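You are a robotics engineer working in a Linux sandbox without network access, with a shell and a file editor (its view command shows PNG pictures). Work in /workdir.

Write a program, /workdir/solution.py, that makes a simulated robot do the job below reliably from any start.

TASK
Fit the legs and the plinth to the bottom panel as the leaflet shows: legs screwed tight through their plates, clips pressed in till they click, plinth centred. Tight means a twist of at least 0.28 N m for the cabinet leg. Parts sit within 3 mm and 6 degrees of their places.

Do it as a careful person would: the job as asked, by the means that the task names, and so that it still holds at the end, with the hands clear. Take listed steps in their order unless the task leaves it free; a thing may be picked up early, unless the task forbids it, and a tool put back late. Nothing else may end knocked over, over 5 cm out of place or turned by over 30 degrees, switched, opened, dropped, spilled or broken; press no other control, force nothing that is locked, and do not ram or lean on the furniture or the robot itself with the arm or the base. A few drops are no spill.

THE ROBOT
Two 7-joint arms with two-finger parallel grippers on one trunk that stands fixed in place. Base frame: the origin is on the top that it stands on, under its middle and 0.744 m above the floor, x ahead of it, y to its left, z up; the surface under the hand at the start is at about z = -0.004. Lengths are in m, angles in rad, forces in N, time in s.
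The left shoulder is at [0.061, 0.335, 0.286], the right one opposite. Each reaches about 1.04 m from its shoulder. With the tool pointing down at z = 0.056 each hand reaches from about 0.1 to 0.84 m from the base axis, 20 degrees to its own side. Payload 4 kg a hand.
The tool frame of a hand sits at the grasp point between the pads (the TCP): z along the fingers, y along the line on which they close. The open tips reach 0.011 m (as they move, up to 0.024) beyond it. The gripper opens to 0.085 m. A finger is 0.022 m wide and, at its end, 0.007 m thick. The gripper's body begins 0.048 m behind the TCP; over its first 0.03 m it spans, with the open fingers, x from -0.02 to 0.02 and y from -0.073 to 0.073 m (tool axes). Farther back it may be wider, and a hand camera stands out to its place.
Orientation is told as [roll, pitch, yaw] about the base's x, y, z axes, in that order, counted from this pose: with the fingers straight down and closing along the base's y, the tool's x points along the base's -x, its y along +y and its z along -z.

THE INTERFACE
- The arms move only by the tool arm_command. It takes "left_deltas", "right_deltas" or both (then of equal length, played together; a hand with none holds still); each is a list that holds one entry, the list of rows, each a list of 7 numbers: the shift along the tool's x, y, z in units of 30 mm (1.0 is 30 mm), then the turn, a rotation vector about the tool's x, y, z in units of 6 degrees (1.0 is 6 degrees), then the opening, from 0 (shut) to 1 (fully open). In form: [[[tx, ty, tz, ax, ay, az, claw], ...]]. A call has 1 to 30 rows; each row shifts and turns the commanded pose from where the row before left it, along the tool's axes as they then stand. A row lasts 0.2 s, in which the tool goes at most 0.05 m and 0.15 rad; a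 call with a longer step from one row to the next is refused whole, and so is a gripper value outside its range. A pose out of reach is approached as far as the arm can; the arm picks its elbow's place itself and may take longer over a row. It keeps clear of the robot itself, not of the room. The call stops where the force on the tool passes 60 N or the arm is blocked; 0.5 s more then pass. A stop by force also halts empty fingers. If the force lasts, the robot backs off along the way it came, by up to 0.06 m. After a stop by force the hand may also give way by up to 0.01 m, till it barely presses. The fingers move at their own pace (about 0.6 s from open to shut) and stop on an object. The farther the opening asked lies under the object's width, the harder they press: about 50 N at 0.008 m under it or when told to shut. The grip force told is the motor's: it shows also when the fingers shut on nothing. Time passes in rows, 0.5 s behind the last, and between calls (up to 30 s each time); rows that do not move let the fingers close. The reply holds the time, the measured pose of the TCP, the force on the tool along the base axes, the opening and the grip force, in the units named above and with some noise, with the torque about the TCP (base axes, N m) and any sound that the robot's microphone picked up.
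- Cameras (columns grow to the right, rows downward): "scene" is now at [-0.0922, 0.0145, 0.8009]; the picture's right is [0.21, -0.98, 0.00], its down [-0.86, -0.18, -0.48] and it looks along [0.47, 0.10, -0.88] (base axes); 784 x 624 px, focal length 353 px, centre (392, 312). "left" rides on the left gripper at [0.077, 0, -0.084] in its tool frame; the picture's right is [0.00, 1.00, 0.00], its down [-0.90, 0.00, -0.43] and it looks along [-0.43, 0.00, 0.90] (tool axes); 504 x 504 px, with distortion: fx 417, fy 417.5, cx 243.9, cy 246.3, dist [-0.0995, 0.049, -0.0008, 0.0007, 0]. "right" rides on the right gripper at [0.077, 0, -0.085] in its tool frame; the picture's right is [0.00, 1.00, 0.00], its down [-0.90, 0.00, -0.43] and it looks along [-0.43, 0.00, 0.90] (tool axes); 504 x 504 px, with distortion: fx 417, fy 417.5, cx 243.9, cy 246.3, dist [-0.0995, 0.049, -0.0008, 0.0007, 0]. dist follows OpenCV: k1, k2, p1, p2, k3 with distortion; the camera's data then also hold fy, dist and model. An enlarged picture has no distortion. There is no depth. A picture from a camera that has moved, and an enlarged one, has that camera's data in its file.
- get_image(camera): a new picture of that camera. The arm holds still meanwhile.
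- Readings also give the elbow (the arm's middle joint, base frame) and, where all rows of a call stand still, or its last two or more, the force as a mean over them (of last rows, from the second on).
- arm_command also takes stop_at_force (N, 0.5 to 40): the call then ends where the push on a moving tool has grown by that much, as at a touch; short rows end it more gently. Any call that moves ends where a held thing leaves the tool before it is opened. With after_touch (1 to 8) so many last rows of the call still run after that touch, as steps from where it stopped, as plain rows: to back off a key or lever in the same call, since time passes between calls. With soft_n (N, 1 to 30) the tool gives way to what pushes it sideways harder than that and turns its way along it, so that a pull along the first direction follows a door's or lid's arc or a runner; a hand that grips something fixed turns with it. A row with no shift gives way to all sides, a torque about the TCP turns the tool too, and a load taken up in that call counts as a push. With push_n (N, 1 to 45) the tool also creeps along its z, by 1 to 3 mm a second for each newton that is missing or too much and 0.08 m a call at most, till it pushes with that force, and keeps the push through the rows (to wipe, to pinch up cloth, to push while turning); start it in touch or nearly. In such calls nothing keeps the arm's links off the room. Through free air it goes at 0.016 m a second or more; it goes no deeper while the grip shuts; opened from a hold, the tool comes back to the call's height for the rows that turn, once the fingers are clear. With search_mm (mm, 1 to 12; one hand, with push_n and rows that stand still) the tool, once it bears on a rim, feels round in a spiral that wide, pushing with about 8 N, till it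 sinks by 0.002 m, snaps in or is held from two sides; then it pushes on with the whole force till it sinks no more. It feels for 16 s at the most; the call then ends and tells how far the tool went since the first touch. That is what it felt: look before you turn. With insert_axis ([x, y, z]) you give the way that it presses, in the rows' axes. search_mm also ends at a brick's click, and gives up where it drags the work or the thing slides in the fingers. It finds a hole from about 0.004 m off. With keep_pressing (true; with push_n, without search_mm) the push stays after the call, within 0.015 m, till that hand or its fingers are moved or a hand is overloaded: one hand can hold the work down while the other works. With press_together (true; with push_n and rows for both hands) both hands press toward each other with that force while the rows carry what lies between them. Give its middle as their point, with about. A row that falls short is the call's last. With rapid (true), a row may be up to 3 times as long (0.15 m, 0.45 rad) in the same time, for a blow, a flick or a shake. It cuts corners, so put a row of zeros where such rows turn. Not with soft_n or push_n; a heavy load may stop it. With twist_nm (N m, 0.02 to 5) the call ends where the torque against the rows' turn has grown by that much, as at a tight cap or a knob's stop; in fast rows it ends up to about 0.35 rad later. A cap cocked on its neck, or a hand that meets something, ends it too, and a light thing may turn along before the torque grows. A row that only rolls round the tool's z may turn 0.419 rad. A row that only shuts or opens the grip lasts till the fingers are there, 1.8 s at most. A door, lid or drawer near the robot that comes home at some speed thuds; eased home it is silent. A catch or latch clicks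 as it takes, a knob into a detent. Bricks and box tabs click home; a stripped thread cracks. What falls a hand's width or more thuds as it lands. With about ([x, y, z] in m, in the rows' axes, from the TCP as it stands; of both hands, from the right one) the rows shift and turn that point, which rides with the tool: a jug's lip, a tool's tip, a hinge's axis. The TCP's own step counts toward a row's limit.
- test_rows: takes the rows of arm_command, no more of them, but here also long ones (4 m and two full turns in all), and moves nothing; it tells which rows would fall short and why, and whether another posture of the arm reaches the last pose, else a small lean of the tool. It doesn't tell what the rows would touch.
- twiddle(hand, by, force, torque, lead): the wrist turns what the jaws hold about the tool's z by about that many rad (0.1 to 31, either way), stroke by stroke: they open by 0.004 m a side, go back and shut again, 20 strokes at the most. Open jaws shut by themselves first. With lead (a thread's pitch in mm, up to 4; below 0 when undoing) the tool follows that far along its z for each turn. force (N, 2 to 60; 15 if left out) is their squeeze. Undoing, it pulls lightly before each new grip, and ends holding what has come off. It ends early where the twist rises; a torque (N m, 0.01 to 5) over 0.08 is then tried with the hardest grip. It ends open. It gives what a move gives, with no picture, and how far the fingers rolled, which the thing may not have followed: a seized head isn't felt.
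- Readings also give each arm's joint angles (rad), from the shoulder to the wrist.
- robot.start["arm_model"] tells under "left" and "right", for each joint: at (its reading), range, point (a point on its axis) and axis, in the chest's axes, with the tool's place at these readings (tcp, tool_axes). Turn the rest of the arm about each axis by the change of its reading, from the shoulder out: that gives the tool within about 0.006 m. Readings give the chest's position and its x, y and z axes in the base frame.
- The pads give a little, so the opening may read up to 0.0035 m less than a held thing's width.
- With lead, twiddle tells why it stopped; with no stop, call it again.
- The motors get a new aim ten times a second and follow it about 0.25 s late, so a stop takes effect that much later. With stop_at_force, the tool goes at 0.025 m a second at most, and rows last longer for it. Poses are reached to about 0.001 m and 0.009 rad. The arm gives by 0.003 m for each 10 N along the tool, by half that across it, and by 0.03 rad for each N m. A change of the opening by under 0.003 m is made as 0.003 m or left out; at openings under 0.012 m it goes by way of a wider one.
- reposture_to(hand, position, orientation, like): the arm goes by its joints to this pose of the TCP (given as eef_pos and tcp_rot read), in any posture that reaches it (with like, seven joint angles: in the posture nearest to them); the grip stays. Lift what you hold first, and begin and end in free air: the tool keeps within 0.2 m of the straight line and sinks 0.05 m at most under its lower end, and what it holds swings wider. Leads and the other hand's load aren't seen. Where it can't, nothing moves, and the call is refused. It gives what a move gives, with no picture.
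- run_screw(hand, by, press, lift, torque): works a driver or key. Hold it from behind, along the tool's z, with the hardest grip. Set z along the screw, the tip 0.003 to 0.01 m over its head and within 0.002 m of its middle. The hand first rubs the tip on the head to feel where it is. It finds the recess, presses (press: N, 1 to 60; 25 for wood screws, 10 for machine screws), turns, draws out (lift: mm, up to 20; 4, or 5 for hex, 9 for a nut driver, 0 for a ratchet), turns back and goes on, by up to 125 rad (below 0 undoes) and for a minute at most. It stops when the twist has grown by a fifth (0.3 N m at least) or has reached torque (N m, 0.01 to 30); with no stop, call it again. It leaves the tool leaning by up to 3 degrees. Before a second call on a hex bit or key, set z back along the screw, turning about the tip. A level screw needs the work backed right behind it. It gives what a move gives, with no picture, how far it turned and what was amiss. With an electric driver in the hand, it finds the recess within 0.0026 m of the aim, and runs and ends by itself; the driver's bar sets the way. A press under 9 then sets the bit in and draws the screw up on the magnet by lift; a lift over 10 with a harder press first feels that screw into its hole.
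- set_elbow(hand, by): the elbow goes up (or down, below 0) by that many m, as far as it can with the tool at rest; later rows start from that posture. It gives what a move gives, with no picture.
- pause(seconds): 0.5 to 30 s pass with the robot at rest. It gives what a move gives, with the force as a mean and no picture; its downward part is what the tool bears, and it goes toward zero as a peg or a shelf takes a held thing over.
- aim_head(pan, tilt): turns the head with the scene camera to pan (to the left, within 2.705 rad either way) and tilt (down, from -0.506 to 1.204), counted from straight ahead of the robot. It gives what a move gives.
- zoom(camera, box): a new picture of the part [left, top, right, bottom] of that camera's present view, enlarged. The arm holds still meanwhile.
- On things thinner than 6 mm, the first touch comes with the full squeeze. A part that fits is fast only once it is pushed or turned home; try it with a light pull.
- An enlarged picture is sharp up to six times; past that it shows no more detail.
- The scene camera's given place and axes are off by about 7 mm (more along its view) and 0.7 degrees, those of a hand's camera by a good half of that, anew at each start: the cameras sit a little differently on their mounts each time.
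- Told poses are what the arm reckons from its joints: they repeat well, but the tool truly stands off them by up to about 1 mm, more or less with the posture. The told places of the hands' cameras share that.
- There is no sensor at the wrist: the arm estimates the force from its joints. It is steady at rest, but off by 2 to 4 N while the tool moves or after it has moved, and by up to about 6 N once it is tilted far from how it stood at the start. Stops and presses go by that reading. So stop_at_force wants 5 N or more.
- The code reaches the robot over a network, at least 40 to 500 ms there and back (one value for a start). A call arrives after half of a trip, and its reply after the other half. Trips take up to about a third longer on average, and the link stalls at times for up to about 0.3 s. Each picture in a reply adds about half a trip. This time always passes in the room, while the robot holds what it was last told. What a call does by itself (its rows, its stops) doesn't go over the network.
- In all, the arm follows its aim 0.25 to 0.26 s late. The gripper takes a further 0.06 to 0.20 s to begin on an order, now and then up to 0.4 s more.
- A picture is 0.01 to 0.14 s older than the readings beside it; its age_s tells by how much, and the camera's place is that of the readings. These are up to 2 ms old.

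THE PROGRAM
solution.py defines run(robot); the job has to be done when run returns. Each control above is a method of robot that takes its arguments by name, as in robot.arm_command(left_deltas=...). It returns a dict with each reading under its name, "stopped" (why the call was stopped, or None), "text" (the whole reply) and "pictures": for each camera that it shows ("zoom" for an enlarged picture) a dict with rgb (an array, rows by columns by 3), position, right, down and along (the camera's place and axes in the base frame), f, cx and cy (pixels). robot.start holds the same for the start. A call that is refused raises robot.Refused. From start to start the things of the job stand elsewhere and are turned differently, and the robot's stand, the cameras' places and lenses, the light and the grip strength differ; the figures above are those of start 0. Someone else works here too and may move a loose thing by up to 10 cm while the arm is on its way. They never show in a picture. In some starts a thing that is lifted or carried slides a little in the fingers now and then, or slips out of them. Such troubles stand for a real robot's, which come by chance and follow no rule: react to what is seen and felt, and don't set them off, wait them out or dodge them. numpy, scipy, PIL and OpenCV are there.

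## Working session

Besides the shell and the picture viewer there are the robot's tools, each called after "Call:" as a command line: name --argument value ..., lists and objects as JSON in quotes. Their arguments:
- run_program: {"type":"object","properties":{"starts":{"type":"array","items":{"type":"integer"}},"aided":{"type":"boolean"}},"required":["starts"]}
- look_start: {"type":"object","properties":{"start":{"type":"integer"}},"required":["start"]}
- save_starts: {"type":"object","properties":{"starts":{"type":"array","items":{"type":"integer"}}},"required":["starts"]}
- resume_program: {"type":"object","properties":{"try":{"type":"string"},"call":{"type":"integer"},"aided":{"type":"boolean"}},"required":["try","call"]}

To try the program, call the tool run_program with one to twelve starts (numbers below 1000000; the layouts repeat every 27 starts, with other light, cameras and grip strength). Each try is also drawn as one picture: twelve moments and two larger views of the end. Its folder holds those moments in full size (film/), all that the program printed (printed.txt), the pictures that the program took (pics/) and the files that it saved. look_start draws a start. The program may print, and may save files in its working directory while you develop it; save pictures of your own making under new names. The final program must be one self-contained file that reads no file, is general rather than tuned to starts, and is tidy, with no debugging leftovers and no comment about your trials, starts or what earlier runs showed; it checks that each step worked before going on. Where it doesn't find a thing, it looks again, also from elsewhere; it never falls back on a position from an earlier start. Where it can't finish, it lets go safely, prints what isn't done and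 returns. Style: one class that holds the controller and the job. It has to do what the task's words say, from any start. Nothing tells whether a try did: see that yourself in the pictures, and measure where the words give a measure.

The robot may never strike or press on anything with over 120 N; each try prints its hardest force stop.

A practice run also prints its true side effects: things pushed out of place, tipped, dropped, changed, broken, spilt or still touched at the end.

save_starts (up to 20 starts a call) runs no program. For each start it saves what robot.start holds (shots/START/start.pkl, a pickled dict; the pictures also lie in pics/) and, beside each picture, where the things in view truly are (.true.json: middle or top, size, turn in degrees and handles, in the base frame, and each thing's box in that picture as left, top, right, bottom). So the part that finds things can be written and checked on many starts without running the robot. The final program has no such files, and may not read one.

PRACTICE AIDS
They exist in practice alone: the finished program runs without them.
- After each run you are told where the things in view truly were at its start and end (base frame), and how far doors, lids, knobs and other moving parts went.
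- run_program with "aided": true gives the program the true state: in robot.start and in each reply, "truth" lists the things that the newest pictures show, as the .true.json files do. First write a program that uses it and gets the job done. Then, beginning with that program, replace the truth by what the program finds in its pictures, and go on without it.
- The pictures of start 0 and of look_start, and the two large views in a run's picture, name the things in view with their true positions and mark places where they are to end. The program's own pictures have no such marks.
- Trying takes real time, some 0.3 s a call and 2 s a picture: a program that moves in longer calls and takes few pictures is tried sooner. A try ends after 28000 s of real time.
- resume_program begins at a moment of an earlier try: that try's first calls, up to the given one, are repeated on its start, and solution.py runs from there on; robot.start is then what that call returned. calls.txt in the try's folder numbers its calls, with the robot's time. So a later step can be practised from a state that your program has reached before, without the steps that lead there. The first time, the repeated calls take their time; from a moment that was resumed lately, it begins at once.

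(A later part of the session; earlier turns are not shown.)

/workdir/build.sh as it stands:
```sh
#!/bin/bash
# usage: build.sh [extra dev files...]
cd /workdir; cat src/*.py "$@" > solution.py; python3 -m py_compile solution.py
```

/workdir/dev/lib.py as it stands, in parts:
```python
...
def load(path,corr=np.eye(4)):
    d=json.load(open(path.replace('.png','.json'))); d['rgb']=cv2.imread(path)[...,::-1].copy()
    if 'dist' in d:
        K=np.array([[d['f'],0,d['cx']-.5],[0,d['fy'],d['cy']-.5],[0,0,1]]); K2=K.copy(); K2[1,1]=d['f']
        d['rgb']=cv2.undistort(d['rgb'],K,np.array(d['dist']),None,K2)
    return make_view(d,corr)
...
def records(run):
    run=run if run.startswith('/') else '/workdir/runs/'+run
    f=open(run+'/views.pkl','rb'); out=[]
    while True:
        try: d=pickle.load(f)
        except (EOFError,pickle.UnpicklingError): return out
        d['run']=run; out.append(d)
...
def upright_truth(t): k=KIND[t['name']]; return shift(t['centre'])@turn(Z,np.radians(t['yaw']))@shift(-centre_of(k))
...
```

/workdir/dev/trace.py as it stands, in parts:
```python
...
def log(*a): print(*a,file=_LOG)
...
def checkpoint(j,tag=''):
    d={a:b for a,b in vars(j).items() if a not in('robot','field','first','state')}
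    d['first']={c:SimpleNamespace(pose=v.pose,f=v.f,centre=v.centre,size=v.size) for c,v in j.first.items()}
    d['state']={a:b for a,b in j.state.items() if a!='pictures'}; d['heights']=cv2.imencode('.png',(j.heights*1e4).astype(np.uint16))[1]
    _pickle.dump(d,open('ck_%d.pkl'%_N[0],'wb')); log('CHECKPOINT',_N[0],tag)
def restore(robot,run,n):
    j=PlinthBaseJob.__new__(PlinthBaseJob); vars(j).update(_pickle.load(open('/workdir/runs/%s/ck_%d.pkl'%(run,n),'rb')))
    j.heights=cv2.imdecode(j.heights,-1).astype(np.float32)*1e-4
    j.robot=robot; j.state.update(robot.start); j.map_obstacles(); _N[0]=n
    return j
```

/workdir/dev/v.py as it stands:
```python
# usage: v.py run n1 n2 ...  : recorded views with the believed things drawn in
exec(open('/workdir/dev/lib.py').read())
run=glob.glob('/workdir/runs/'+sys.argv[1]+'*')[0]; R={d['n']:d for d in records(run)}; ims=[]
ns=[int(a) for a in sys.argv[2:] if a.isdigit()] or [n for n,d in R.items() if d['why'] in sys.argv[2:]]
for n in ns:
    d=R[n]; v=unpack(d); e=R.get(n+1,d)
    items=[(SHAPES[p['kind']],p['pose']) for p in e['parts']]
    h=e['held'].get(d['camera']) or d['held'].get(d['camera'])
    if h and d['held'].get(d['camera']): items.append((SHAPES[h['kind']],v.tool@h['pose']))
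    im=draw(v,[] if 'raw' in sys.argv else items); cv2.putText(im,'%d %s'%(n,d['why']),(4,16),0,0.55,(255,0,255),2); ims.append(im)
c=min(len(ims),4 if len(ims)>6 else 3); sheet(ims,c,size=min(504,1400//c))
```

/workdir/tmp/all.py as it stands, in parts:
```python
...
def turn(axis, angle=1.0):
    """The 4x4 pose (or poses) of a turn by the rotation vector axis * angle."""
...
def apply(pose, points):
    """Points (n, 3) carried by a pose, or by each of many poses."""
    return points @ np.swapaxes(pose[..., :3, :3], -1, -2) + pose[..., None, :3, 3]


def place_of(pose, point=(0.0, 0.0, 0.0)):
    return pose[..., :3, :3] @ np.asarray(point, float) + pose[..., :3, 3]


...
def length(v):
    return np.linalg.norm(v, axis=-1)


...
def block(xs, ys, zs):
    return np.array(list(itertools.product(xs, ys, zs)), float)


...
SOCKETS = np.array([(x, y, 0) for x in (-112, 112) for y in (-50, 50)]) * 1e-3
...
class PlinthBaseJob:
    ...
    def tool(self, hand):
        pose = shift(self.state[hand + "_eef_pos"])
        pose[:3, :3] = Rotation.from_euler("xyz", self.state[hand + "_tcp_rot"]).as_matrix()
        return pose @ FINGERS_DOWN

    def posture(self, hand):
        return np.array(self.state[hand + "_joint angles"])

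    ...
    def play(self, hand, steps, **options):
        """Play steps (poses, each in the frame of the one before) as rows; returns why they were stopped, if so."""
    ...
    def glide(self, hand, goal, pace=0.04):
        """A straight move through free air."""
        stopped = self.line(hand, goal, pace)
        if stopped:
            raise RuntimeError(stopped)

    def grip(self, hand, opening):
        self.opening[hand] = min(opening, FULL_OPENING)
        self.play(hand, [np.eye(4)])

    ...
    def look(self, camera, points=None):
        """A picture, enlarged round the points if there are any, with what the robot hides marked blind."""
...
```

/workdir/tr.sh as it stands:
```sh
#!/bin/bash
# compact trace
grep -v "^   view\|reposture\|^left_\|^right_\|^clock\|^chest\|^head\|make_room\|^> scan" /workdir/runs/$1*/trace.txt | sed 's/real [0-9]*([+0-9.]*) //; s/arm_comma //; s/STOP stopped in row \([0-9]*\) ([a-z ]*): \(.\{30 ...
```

View /workdir/tmp/a.png

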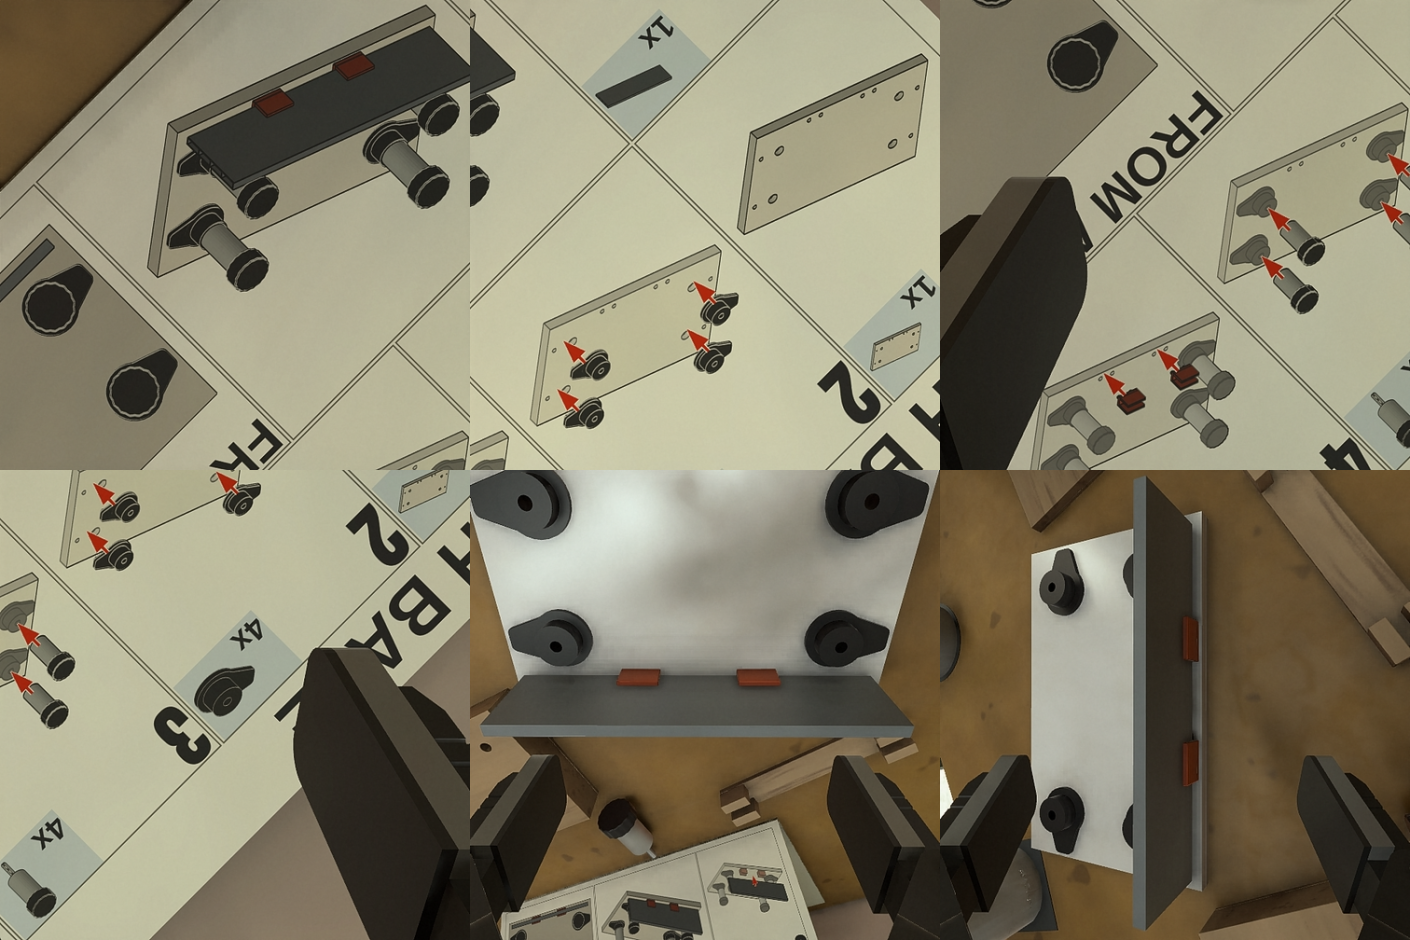

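```bash
cd /workdir && grep -c heard runs/017*/trace.txt; grep -o "'heard': '[^']*'" runs/01[3-7]*/trace.txt; cat > dev/e6.py <<'E'
def truth(j,hand):
    j.look(hand); y={}
    for t in j.state['truth']:
        if length(np.array(t['centre'])-place_of(j.panel.pose))<0.17: y[t['name']]=t['yaw']
    log('TRUTH panel',y['bottom panel'],'leg-panel',(y['cabinet leg']-y['bottom panel']+180)%360-180,'q',np.round(j.posture(hand),2))
def run(robot):
    j=restore(robot,'014_start2',195); h='left'; T=j.tool(h)@turn(Z,-1.35)
    j.glide(h,T); truth(j,h)
    for k in range(9):
        j.grip(h,0); j.play(h,[np.eye(4)]*3+[turn(Z,0.05)],push_n=20); z=j.tool(h)[2,3]
        s=j.play(h,[turn(Z,0.15)]*18,push_n=20,twist_nm=0.6); log('SUNK',(z-j.tool(h)[2,3])*1e3); z-=j.tool(h)[2,3]
        j.grip(h,0.052); truth(j,h); j.glide(h,T)
        if z>0.004: break
        checkpoint(j)
    for P in (20,14,10,7,4,1):
        j.grip(h,0); j.play(h,[np.eye(4)]*3,push_n=P); z=j.tool(h)[2,3]
        s=j.play(h,[turn(Z,0.05)]*5,push_n=P); log('P',P,'SUNK',(z-j.tool(h)[2,3])*1e3)
        j.grip(h,0.052); truth(j,h); j.glide(h,T)
E
./build.sh dev/trace.py dev/e6.py
```

```text
2
runs/017_start2/trace.txt:'heard': 'snap'
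runs/017_start2/trace.txt:'heard': 'snap'
```

Call:
resume_program --try "014_start2" --call 195 --aided true

```text
start 2: the program ran to its end; ended at 427 s after 86 calls; force stops 0; side effects: none; picture: runs/019_start2/film.png
truly, at the start (base frame, m): bottom panel middle [0.259, -0.166, 0.008], turned 71.0 degrees; leg plate middle [0.21, 0.286, 0.014], turned 20.0 degrees; leg plate middle [0.396, 0.139, 0.02], turned -81.0 degrees; leg plate middle [0.139, 0.06, 0.014], turned 176.0 degrees; leg plate middle [0.565, -0.025, 0.014], turned -1.0 degrees; plinth board middle [0.49, -0.116, 0.044], turned -75.0 degrees; cabinet leg middle [0.523, -0.327, 0.016], turned 29.0 degrees; cabinet leg middle [0.19, -0.448, 0.016], turned -4.0 degrees; cabinet leg middle [0.293, -0.552, 0.016], turned 134.0 degrees; cabinet leg middle [0.496, -0.525, 0.016], turned -30.0 degrees; plinth clip middle [0.508, 0.267, 0.009], turned -69.0 degrees; plinth clip middle [0.502, 0.104, 0.009], turned -32.0 degrees; plinth rest middle [0.49, -0.116, 0.013], turned -75.0 degrees; bush plate middle [0.448, -0.754, 0.006], turned -81.0 degrees; leg holder middle [0.396, -0.433, 0.02], turned -81.0 degrees; jig fence middle [0.54, -0.795, 0.007], turned -81.0 degrees
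truly, at the end (base frame, m): bottom panel middle [0.213, -0.168, 0.008], turned 25.0 degrees; leg plate middle [0.301, -0.071, 0.022], turned 25.0 degrees; leg plate middle [0.124, -0.265, 0.022], turned -155.0 degrees; leg plate middle [0.344, -0.163, 0.022], turned 25.0 degrees; leg plate middle [0.081, -0.175, 0.022], turned -156.0 degrees; plinth board middle [0.49, -0.116, 0.044], turned -75.0 degrees; cabinet leg middle [0.293, -0.076, 0.051], turned -62.0 degrees; cabinet leg middle [0.19, -0.448, 0.016], turned -4.0 degrees; cabinet leg middle [0.293, -0.552, 0.016], turned 134.0 degrees; cabinet leg middle [0.496, -0.525, 0.016], turned -30.0 degrees; plinth clip middle [0.508, 0.267, 0.009], turned -69.0 degrees; plinth clip middle [0.502, 0.104, 0.009], turned -32.0 degrees; plate holder middle [0.316, 0.161, 0.007], turned -81.0 degrees; plinth rest middle [0.49, -0.116, 0.013], turned -75.0 degrees; leg holder middle [0.396, -0.433, 0.02], turned -81.0 degrees
```

```bash
cd /workdir && ./tr.sh 019 200 | grep -v "w 0.05"
```

```text
TRUTH panel 71.0 leg-panel -85.0 q [ 1.34  0.52  0.34  1.9  -0.24  0.75 -1.17]
   #198 t=276.6(+1.8) l p [0.247, -0.0424, 0.1098] F [-1.8, -0.5, 0.8] T [0.16, -0.28, 0.02] w 0.0412 43.7   
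   #199 t=278.0(+1.4) l p [0.247, -0.0425, 0.1098] F [-4.1, 4.2, 20.4] T [0.42, -0.04, -0.07] w 0.0412 43.7 {'push_n': 20}  
   #200 t=282.6(+4.6) l p [0.2482, -0.042, 0.1087] F [-1.0, 3.9, 20.9] T [0.22, 0.0, 0.12] w 0.0412 44.0 {'push_n': 20, 'twist_nm': 0.6}  
SUNK 1.0999999999999899
TRUTH panel 71.0 leg-panel 117.0 q [ 0.77  0.57 -0.47  1.89  0.36  0.77  1.  ]
CHECKPOINT 203 
   #204 t=291.2(+1.7) l p [0.245, -0.0428, 0.1003] F [-1.2, 0.0, 0.3] T [-0.07, -0.26, -0.03] w 0.0412 43.4   
   #205 t=292.6(+1.4) l p [0.245, -0.0428, 0.1002] F [-3.5, 4.8, 20.7] T [0.35, -0.17, 0.13] w 0.0412 43.7 {'push_n': 20}  
   #206 t=297.1(+4.5) l p [0.2501, -0.044, 0.0997] F [2.0, 3.2, 19.9] T [0.15, -0.68, 0.15] w 0.0412 43.2 {'push_n': 20, 'twist_nm': 0.6}  
SUNK 0.5000000000000004
TRUTH panel 71.0 leg-panel -41.0 q [ 0.74  0.6  -0.52  1.88  0.43  0.76  0.95]
CHECKPOINT 209 
   #210 t=305.1(+1.5) l p [0.2422, -0.0413, 0.0992] F [-0.1, -1.1, 1.5] T [0.04, -0.45, 0.12] w 0.0412 44.0   
   #211 t=306.5(+1.4) l p [0.2421, -0.0412, 0.0991] F [-2.6, 2.9, 20.8] T [0.27, -0.31, -0.06] w 0.0412 43.6 {'push_n': 20}  
   #212 t=312.1(+5.6) l p [0.2456, -0.0422, 0.0982] F [2.5, 0.4, 17.9] T [0.28, -0.4, 0.05] w 0.0412 44.1 {'push_n': 20, 'twist_nm': 0.6}  
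SUNK 0.899999999999998
TRUTH panel 72.0 leg-panel 162.0 q [ 0.71  0.61 -0.56  1.9   0.46  0.76  0.91]
CHECKPOINT 215 
   #216 t=320.2(+1.2) l p [0.2447, -0.042, 0.1003] F [-1.0, -1.2, -0.4] T [0.12, -0.47, 0.18] w 0.0412 43.5   
   #217 t=321.6(+1.4) l p [0.2447, -0.0421, 0.1002] F [-3.1, 3.6, 20.5] T [0.08, -0.47, -0.01] w 0.0412 43.9 {'push_n': 20}  
   #218 t=326.1(+4.5) l p [0.241, -0.0442, 0.0994] F [-7.1, -0.7, 20.6] T [0.13, -0.26, 0.21] w 0.0412 43.7 {'push_n': 20, 'twist_nm': 0.6}  
SUNK 0.7999999999999952
TRUTH panel 72.0 leg-panel 4.0 q [ 0.7   0.62 -0.6   1.89  0.48  0.78  0.88]
CHECKPOINT 221 
   #222 t=334.6(+1.7) l p [0.2498, -0.0401, 0.0985] F [-2.1, -0.7, -0.1] T [0.18, -0.49, 0.09] w 0.0412 43.7   
   #223 t=335.9(+1.3) l p [0.25, -0.0404, 0.0983] F [-4.0, 4.0, 19.3] T [0.37, -0.4, -0.01] w 0.0412 44.0 {'push_n': 20}  
   #224 t=340.9(+5.0) l p [0.2483, -0.0417, 0.0973] F [-6.1, 3.3, 22.2] T [0.22, -0.48, 0.12] w 0.0412 43.7 {'push_n': 20, 'twist_nm': 0.6}  
SUNK 1.0000000000000009
TRUTH panel 69.0 leg-panel -151.0 q [ 0.68  0.63 -0.62  1.89  0.5   0.78  0.87]
CHECKPOINT 227 
   #228 t=349.7(+1.6) l p [0.2484, -0.0408, 0.0988] F [-1.9, -1.7, 0.0] T [0.3, -0.38, -0.07] w 0.0412 43.8   
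   #229 t=351.1(+1.4) l p [0.2483, -0.0406, 0.0987] F [-5.0, 3.5, 20.1] T [0.45, -0.32, 0.02] w 0.0412 43.4 {'push_n': 20}  
   #230 t=355.8(+4.7) l p [0.252, -0.0448, 0.0972] F [3.0, -2.8, 18.9] T [0.39, 0.09, 0.24] w 0.0412 44.2 {'push_n': 20, 'twist_nm': 0.6}  
SUNK 1.5000000000000013
TRUTH panel 71.0 leg-panel 50.0 q [ 0.66  0.64 -0.64  1.88  0.52  0.78  0.86]
CHECKPOINT 233 
   #234 t=363.8(+1.5) l p [0.2428, -0.0387, 0.0989] F [-1.4, -1.5, 2.0] T [0.13, -0.49, 0.05] w 0.0416 43.7   
   #235 t=365.1(+1.3) l p [0.2427, -0.0384, 0.0988] F [-3.4, 4.5, 20.1] T [0.07, -0.56, 0.21] w 0.0416 43.3 {'push_n': 20}  
   #236 t=369.7(+4.6) l p [0.2435, -0.043, 0.097] F [-2.2, -3.8, 18.7] T [0.14, -0.17, 0.71] w 0.0416 43.9 {'push_n': 20, 'twist_nm': 0.6}  
SUNK 1.799999999999996
TRUTH panel 63.0 leg-panel -88.0 q [ 0.66  0.64 -0.65  1.9   0.52  0.78  0.84]
CHECKPOINT 239 
   #240 t=378.2(+1.8) l p [0.246, -0.0382, 0.0984] F [-1.6, -1.2, -1.5] T [0.18, -0.17, -0.01] w 0.0 24.7   
   #241 t=379.6(+1.4) l p [0.2454, -0.0376, 0.075] F [-3.0, -1.3, 0.2] T [0.22, -0.6, 0.07] w 0.0 23.8 {'push_n': 20}  
   #242 t=383.2(+3.6) l p [0.2482, -0.039, 0.0397] F [-0.6, -0.7, 0.4] T [0.24, -0.25, 0.08] w 0.0 24.4 {'push_n': 20, 'twist_nm': 0.6} STOP 14 the torque grew by the amount 
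SUNK 35.3
TRUTH panel 25.0 leg-panel -87.0 q [ 0.82  0.7  -0.4   1.96  0.47  0.56  0.08]
   #246 t=389.3(+1.2) l p [0.2475, -0.0421, 0.1082] F [-2.1, -0.7, -0.3] T [-0.08, -0.45, 0.15] w 0.0 24.7   
   #247 t=390.5(+1.2) l p [0.247, -0.0419, 0.0902] F [-1.7, -2.0, 0.4] T [0.36, -0.59, 0.1] w 0.0 24.9 {'push_n': 20}  
   #248 t=392.2(+1.7) l p [0.2469, -0.0413, 0.0612] F [-2.6, -0.9, -0.1] T [0.04, -0.48, 0.2] w 0.0 24.9 {'push_n': 20}  
P 20 SUNK 29.000000000000004
TRUTH panel 25.0 leg-panel -87.0 q [ 1.11  0.61  0.02  1.93 -0.02  0.61 -1.14]
   #252 t=395.9(+1.4) l p [0.2465, -0.0427, 0.1088] F [-1.4, -0.5, 0.5] T [0.04, -0.43, -0.03] w 0.0 33.8   
   #253 t=397.0(+1.1) l p [0.2465, -0.0422, 0.0916] F [-2.2, -1.8, 0.7] T [0.27, -0.38, 0.22] w 0.0 33.9 {'push_n': 14}  
   #254 t=398.6(+1.6) l p [0.246, -0.042, 0.0686] F [-1.4, -2.0, 0.8] T [0.26, -0.3, 0.13] w 0.0 32.8 {'push_n': 14}  
P 14 SUNK 23.000000000000007
TRUTH panel 25.0 leg-panel -87.0 q [ 1.11  0.59  0.02  1.93 -0.02  0.62 -1.13]
   #258 t=402.2(+1.1) l p [0.2469, -0.0425, 0.1087] F [-1.5, -1.1, 0.5] T [0.27, -0.33, 0.08] w 0.0 33.3   
   #259 t=403.4(+1.2) l p [0.2465, -0.0423, 0.0963] F [-2.3, -1.0, 0.4] T [0.25, -0.36, 0.13] w 0.0 33.4 {'push_n': 10}  
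   #260 t=405.0(+1.6) l p [0.2468, -0.0425, 0.0809] F [-2.3, -1.6, 1.3] T [0.17, -0.51, 0.19] w 0.0 33.6 {'push_n': 10}  
P 10 SUNK 15.399999999999997
TRUTH panel 25.0 leg-panel -87.0 q [ 1.11  0.56  0.02  1.92 -0.03  0.65 -1.14]
   #264 t=408.7(+1.4) l p [0.2462, -0.0421, 0.109] F [-1.6, -0.8, -0.1] T [0.18, -0.19, 0.01] w 0.0 24.9   
   #265 t=409.9(+1.2) l p [0.2468, -0.0414, 0.0996] F [-0.9, -0.2, 1.1] T [0.01, -0.21, 0.16] w 0.0 24.6 {'push_n': 7}  
   #266 t=411.5(+1.6) l p [0.2468, -0.0419, 0.088] F [-0.3, -1.5, -0.4] T [0.36, -0.22, -0.04] w 0.0 24.5 {'push_n': 7}  
P 7 SUNK 11.6
TRUTH panel 25.0 leg-panel -87.0 q [ 1.12  0.55  0.02  1.92 -0.02  0.67 -1.14]
   #270 t=415.2(+1.4) l p [0.2467, -0.0424, 0.1089] F [-1.1, -1.1, -0.5] T [0.21, -0.27, 0.04] w 0.0 35.2   
   #271 t=416.3(+1.1) l p [0.2466, -0.0425, 0.1033] F [-0.8, -1.9, 0.7] T [0.32, -0.22, 0.1] w 0.0 35.6 {'push_n': 4}  
   #272 t=417.9(+1.6) l p [0.2466, -0.0422, 0.0956] F [-0.9, -1.1, 0.4] T [0.23, -0.06, -0.09] w 0.0 35.6 {'push_n': 4}  
P 4 SUNK 7.699999999999998
TRUTH panel 25.0 leg-panel -87.0 q [ 1.12  0.54  0.02  1.9  -0.02  0.7  -1.14]
   #276 t=421.8(+1.4) l p [0.2463, -0.0421, 0.1084] F [-1.9, -2.0, -1.2] T [0.4, -0.33, 0.15] w 0.0 25.0   
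   #277 t=423.0(+1.2) l p [0.2465, -0.0426, 0.1058] F [-2.2, -1.8, -0.5] T [0.15, -0.34, 0.01] w 0.0 25.5 {'push_n': 1}  
   #278 t=424.6(+1.6) l p [0.2462, -0.0418, 0.1029] F [-1.5, -1.1, 0.2] T [0.39, -0.38, 0.33] w 0.0 25.1 {'push_n': 1}  
P 1 SUNK 2.9
TRUTH panel 25.0 leg-panel -87.0 q [ 1.11  0.52  0.02  1.9  -0.02  0.72 -1.13]
```

```bash
cd /workdir && ./tr.sh 019 200 | sed -n '1,14p;52,66p'; python3 - <<'E'
exec(open('dev/lib.py').read())
for d in records('019_start2')[:9]:
    print([(t['name'][:7],t['centre'],t['yaw'],t['tilt']) for t in d['truth'] if t['name']=='bottom panel' or (t['name']=='cabinet leg' and t['tilt']<20)])
E
python3 dev/v.py 019 0 1 2 6 7 8 raw
```

```text
   #196 t=274.8(+2.9) l p [0.247, -0.0423, 0.1096] F [-1.2, -1.0, 0.6] T [0.06, -0.32, 0.17] w 0.0552 0.0   
TRUTH panel 71.0 leg-panel -85.0 q [ 1.34  0.52  0.34  1.9  -0.24  0.75 -1.17]
   #198 t=276.6(+1.8) l p [0.247, -0.0424, 0.1098] F [-1.8, -0.5, 0.8] T [0.16, -0.28, 0.02] w 0.0412 43.7   
   #199 t=278.0(+1.4) l p [0.247, -0.0425, 0.1098] F [-4.1, 4.2, 20.4] T [0.42, -0.04, -0.07] w 0.0412 43.7 {'push_n': 20}  
   #200 t=282.6(+4.6) l p [0.2482, -0.042, 0.1087] F [-1.0, 3.9, 20.9] T [0.22, 0.0, 0.12] w 0.0412 44.0 {'push_n': 20, 'twist_nm': 0.6}  
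SUNK 1.0999999999999899
   #201 t=284.4(+1.8) l p [0.2481, -0.0416, 0.1087] F [-0.4, -1.5, 0.4] T [0.14, -0.04, 0.03] w 0.052 0.0   
TRUTH panel 71.0 leg-panel 117.0 q [ 0.77  0.57 -0.47  1.89  0.36  0.77  1.  ]
   #203 t=289.5(+5.1) l p [0.2449, -0.043, 0.0999] F [-1.0, 0.2, 0.1] T [-0.1, -0.22, -0.02] w 0.052 0.0   
CHECKPOINT 203 
   #204 t=291.2(+1.7) l p [0.245, -0.0428, 0.1003] F [-1.2, 0.0, 0.3] T [-0.07, -0.26, -0.03] w 0.0412 43.4   
   #205 t=292.6(+1.4) l p [0.245, -0.0428, 0.1002] F [-3.5, 4.8, 20.7] T [0.35, -0.17, 0.13] w 0.0412 43.7 {'push_n': 20}  
   #206 t=297.1(+4.5) l p [0.2501, -0.044, 0.0997] F [2.0, 3.2, 19.9] T [0.15, -0.68, 0.15] w 0.0412 43.2 {'push_n': 20, 'twist_nm': 0.6}  
SUNK 0.5000000000000004
   #235 t=365.1(+1.3) l p [0.2427, -0.0384, 0.0988] F [-3.4, 4.5, 20.1] T [0.07, -0.56, 0.21] w 0.0416 43.3 {'push_n': 20}  
   #236 t=369.7(+4.6) l p [0.2435, -0.043, 0.097] F [-2.2, -3.8, 18.7] T [0.14, -0.17, 0.71] w 0.0416 43.9 {'push_n': 20, 'twist_nm': 0.6}  
SUNK 1.799999999999996
   #237 t=371.3(+1.6) l p [0.2435, -0.0428, 0.0969] F [-2.0, -1.8, 0.1] T [0.41, -0.3, 0.09] w 0.052 0.0   
TRUTH panel 63.0 leg-panel -88.0 q [ 0.66  0.64 -0.65  1.9   0.52  0.78  0.84]
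   #239 t=376.4(+5.1) l p [0.2461, -0.0385, 0.0987] F [-2.0, -2.7, -0.5] T [0.31, -0.67, -0.08] w 0.052 0.8   
CHECKPOINT 239 
   #240 t=378.2(+1.8) l p [0.246, -0.0382, 0.0984] F [-1.6, -1.2, -1.5] T [0.18, -0.17, -0.01] w 0.0 24.7   
   #241 t=379.6(+1.4) l p [0.2454, -0.0376, 0.075] F [-3.0, -1.3, 0.2] T [0.22, -0.6, 0.07] w 0.0 23.8 {'push_n': 20}  
   #242 t=383.2(+3.6) l p [0.2482, -0.039, 0.0397] F [-0.6, -0.7, 0.4] T [0.24, -0.25, 0.08] w 0.0 24.4 {'push_n': 20, 'twist_nm': 0.6} STOP 14 the torque grew by the amount 
SUNK 35.3
   #243 t=384.4(+1.2) l p [0.2481, -0.0389, 0.0395] F [-1.3, -1.3, 0.3] T [0.42, -0.19, -0.04] w 0.0528 0.0   
TRUTH panel 25.0 leg-panel -87.0 q [ 0.82  0.7  -0.4   1.96  0.47  0.56  0.08]
   #245 t=388.1(+3.7) l p [0.2479, -0.042, 0.1084] F [-1.9, -0.5, -0.5] T [0.05, -0.46, 0.18] w 0.0528 0.1   
   #246 t=389.3(+1.2) l p [0.2475, -0.0421, 0.1082] F [-2.1, -0.7, -0.3] T [-0.08, -0.45, 0.15] w 0.0 24.7   
[('bottom ', [0.259, -0.166, 0.008], 71.0, 0), ('cabinet', [0.248, -0.043, 0.055], -14.0, 0)]
[('bottom ', [0.259, -0.164, 0.008], 71.0, 0), ('cabinet', [0.247, -0.042, 0.055], -172.0, 0)]
[('bottom ', [0.259, -0.168, 0.008], 71.0, 0), ('cabinet', [0.247, -0.046, 0.054], 30.0, 0)]
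[('bottom ', [0.256, -0.166, 0.008], 72.0, 0), ('cabinet', [0.242, -0.044, 0.054], -126.0, 0)]
[('bottom ', [0.256, -0.164, 0.008], 72.0, 0), ('cabinet', [0.242, -0.042, 0.053], 76.0, 0)]
[('bottom ', [0.26, -0.159, 0.008], 69.0, 0), ('cabinet', [0.253, -0.037, 0.053], -82.0, 0)]
[('bottom ', [0.257, -0.17, 0.008], 71.0, 0), ('cabinet', [0.248, -0.048, 0.052], 121.0, 0)]
[('bottom ', [0.23, -0.171, 0.008], 63.0, 0), ('cabinet', [0.236, -0.048, 0.051], -25.0, 0)]
[('bottom ', [0.213, -0.168, 0.008], 25.0, 0), ('cabinet', [0.293, -0.076, 0.051], -62.0, 0)]
```

View /workdir/tmp/a.png

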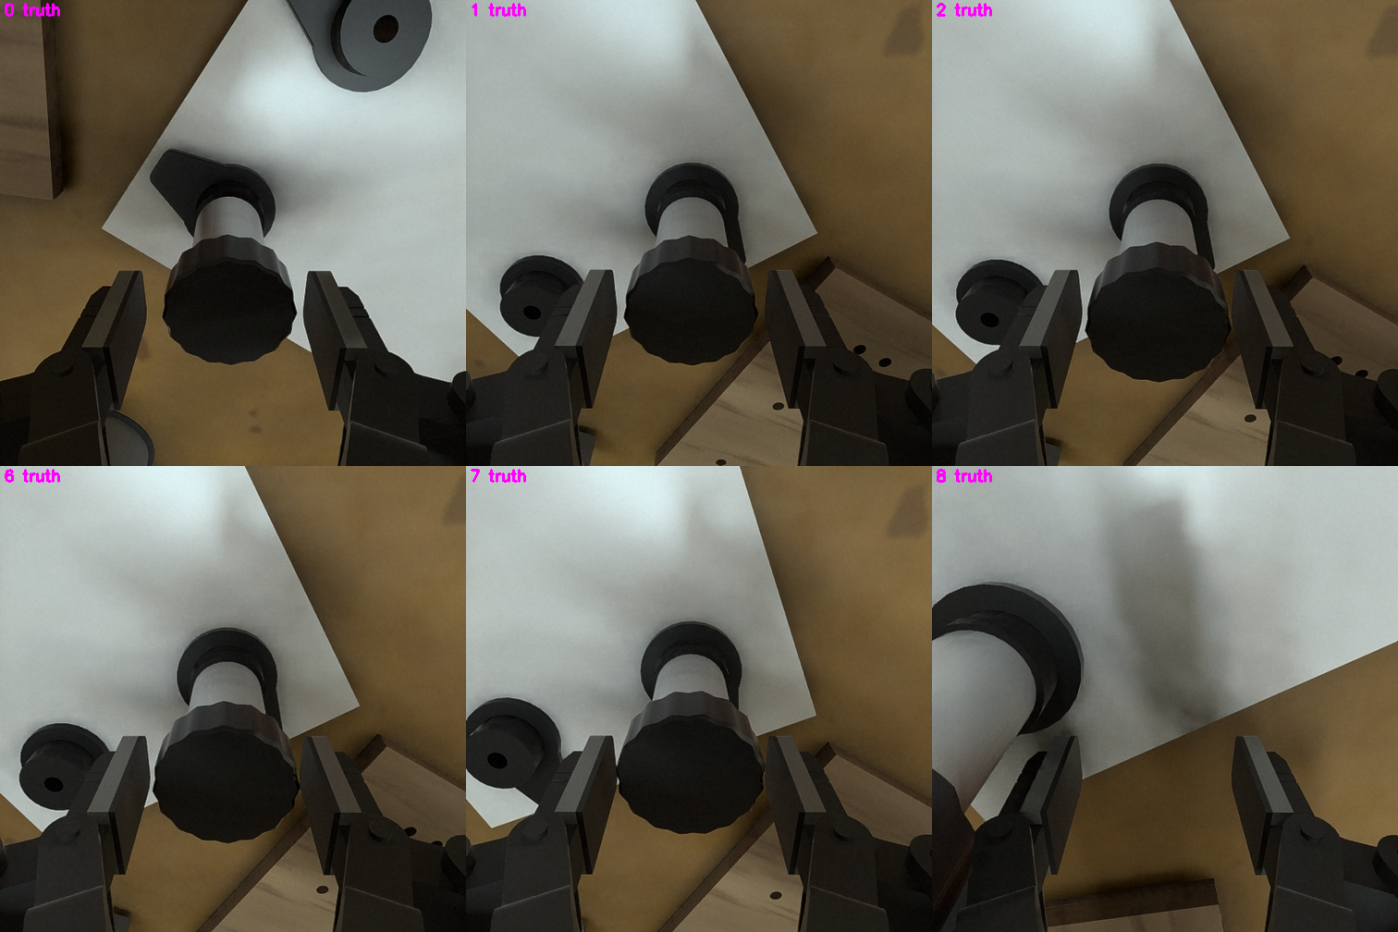

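```bash
cd /workdir && python3 - <<'E'
exec(open('dev/lib.py').read())
W=pickle.load(open('tmp/worlds.pkl','rb')); W={int(r.split('start')[1]):w for r,w in W.items()}
for s in range(27):
    tr=[t for f in glob.glob('shots/%d/pics/*.true.json'%s) for t in json.load(open(f))['things'] if t['name']=='bottom panel']
    P=W[s][0][0].pose if s in W else upright_truth(tr[0]) if tr else None
    if P is None: print(s,None); continue
    c=apply(P,block((-.145,0,.145),(-.085,.085),(0,)))[:,:2]; so=apply(P,SOCKETS)[:,:2]
    print(s,np.round(P[:2,3],2),*['| %s near %.2f far %.2f sockets %s'%(h,length(c-[.06,y]).min(),length(c-[.06,y]).max(),np.round(length(so-[.06,y]),2)) for h,y in(('L',.333),('R',-.333))])
E
```

```text
0 [0.44 0.19] | L near 0.26 far 0.56 sockets [0.44 0.51 0.31 0.4 ] | R near 0.48 far 0.81 sockets [0.76 0.73 0.56 0.52]
1 [0.35 0.29] | L near 0.21 far 0.42 sockets [0.28 0.37 0.26 0.36] | R near 0.53 far 0.85 sockets [0.79 0.81 0.57 0.59]
2 [ 0.26 -0.17] | L near 0.37 far 0.70 sockets [0.66 0.6  0.5  0.42] | R near 0.09 far 0.43 sockets [0.22 0.14 0.38 0.35]
3 [0.32 0.  ] | L near 0.25 far 0.59 sockets [0.3  0.37 0.49 0.54] | R near 0.26 far 0.59 sockets [0.49 0.54 0.31 0.39]
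4 [0.32 0.31] | L near 0.17 far 0.38 sockets [0.22 0.32 0.25 0.34] | R near 0.53 far 0.86 sockets [0.78 0.81 0.57 0.61]
5 [0.23 0.32] | L near 0.09 far 0.31 sockets [0.18 0.26 0.14 0.23] | R near 0.53 far 0.82 sockets [0.79 0.78 0.56 0.56]
6 [0.3  0.33] | L near 0.16 far 0.37 sockets [0.24 0.33 0.2  0.3 ] | R near 0.55 far 0.86 sockets [0.81 0.82 0.59 0.6 ]
7 [0.37 0.22] | L near 0.25 far 0.46 sockets [0.41 0.33 0.38 0.28] | R near 0.47 far 0.80 sockets [0.56 0.51 0.76 0.73]
8 [ 0.34 -0.17] | L near 0.42 far 0.74 sockets [0.46 0.49 0.68 0.7 ] | R near 0.23 far 0.46 sockets [0.33 0.42 0.26 0.36]
9 [ 0.3 -0.1] | L near 0.32 far 0.66 sockets [0.61 0.57 0.43 0.37] | R near 0.18 far 0.50 sockets [0.31 0.23 0.45 0.39]
10 [0.3  0.02] | L near 0.23 far 0.56 sockets [0.27 0.33 0.49 0.52] | R near 0.27 far 0.59 sockets [0.48 0.54 0.32 0.41]
11 [0.32 0.06] | L near 0.23 far 0.54 sockets [0.28 0.37 0.42 0.49] | R near 0.31 far 0.64 sockets [0.56 0.6  0.35 0.41]
12 [ 0.3  -0.11] | L near 0.33 far 0.67 sockets [0.38 0.44 0.58 0.62] | R near 0.18 far 0.50 sockets [0.39 0.45 0.22 0.31]
13 [0.33 0.1 ] | L near 0.22 far 0.51 sockets [0.26 0.36 0.39 0.46] | R near 0.34 far 0.67 sockets [0.6  0.63 0.39 0.43]
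14 [0.35 0.35] | L near 0.14 far 0.45 sockets [0.19 0.28 0.34 0.4 ] | R near 0.61 far 0.88 sockets [0.75 0.84 0.65 0.75]
15 [0.27 0.09] | L near 0.16 far 0.49 sockets [0.21 0.28 0.4  0.44] | R near 0.31 far 0.64 sockets [0.56 0.6  0.36 0.42]
16 [ 0.29 -0.11] | L near 0.34 far 0.66 sockets [0.39 0.47 0.56 0.62] | R near 0.16 far 0.49 sockets [0.41 0.45 0.2  0.27]
17 [0.29 0.  ] | L near 0.28 far 0.55 sockets [0.42 0.32 0.51 0.43] | R near 0.25 far 0.57 sockets [0.3  0.38 0.46 0.52]
18 [ 0.31 -0.15] | L near 0.37 far 0.71 sockets [0.66 0.62 0.48 0.42] | R near 0.16 far 0.47 sockets [0.3  0.2  0.42 0.36]
19 [0.34 0.08] | L near 0.24 far 0.53 sockets [0.28 0.38 0.41 0.48] | R near 0.34 far 0.67 sockets [0.59 0.63 0.38 0.43]
20 [0.24 0.57] | L near 0.15 far 0.46 sockets [0.18 0.22 0.4  0.42] | R near 0.76 far 1.09 sockets [0.81 0.88 0.98 1.04]
21 [0.36 0.56] | L near 0.22 far 0.54 sockets [0.43 0.49 0.27 0.35] | R near 0.78 far 1.10 sockets [1.04 1.06 0.82 0.84]
22 [0.4 0.4] | L near 0.23 far 0.49 sockets [0.37 0.45 0.27 0.37] | R near 0.65 far 0.97 sockets [0.91 0.93 0.69 0.71]
23 [0.44 0.2 ] | L near 0.26 far 0.56 sockets [0.45 0.51 0.3  0.39] | R near 0.49 far 0.82 sockets [0.78 0.75 0.58 0.53]
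24 [0.29 0.31] | L near 0.15 far 0.36 sockets [0.18 0.28 0.24 0.32] | R near 0.51 far 0.84 sockets [0.76 0.8  0.55 0.6 ]
25 [0.37 0.17] | L near 0.26 far 0.49 sockets [0.29 0.39 0.36 0.44] | R near 0.43 far 0.76 sockets [0.68 0.72 0.47 0.52]
26 [0.29 0.15] | L near 0.14 far 0.46 sockets [0.41 0.36 0.27 0.18] | R near 0.37 far 0.70 sockets [0.48 0.41 0.66 0.61]
```

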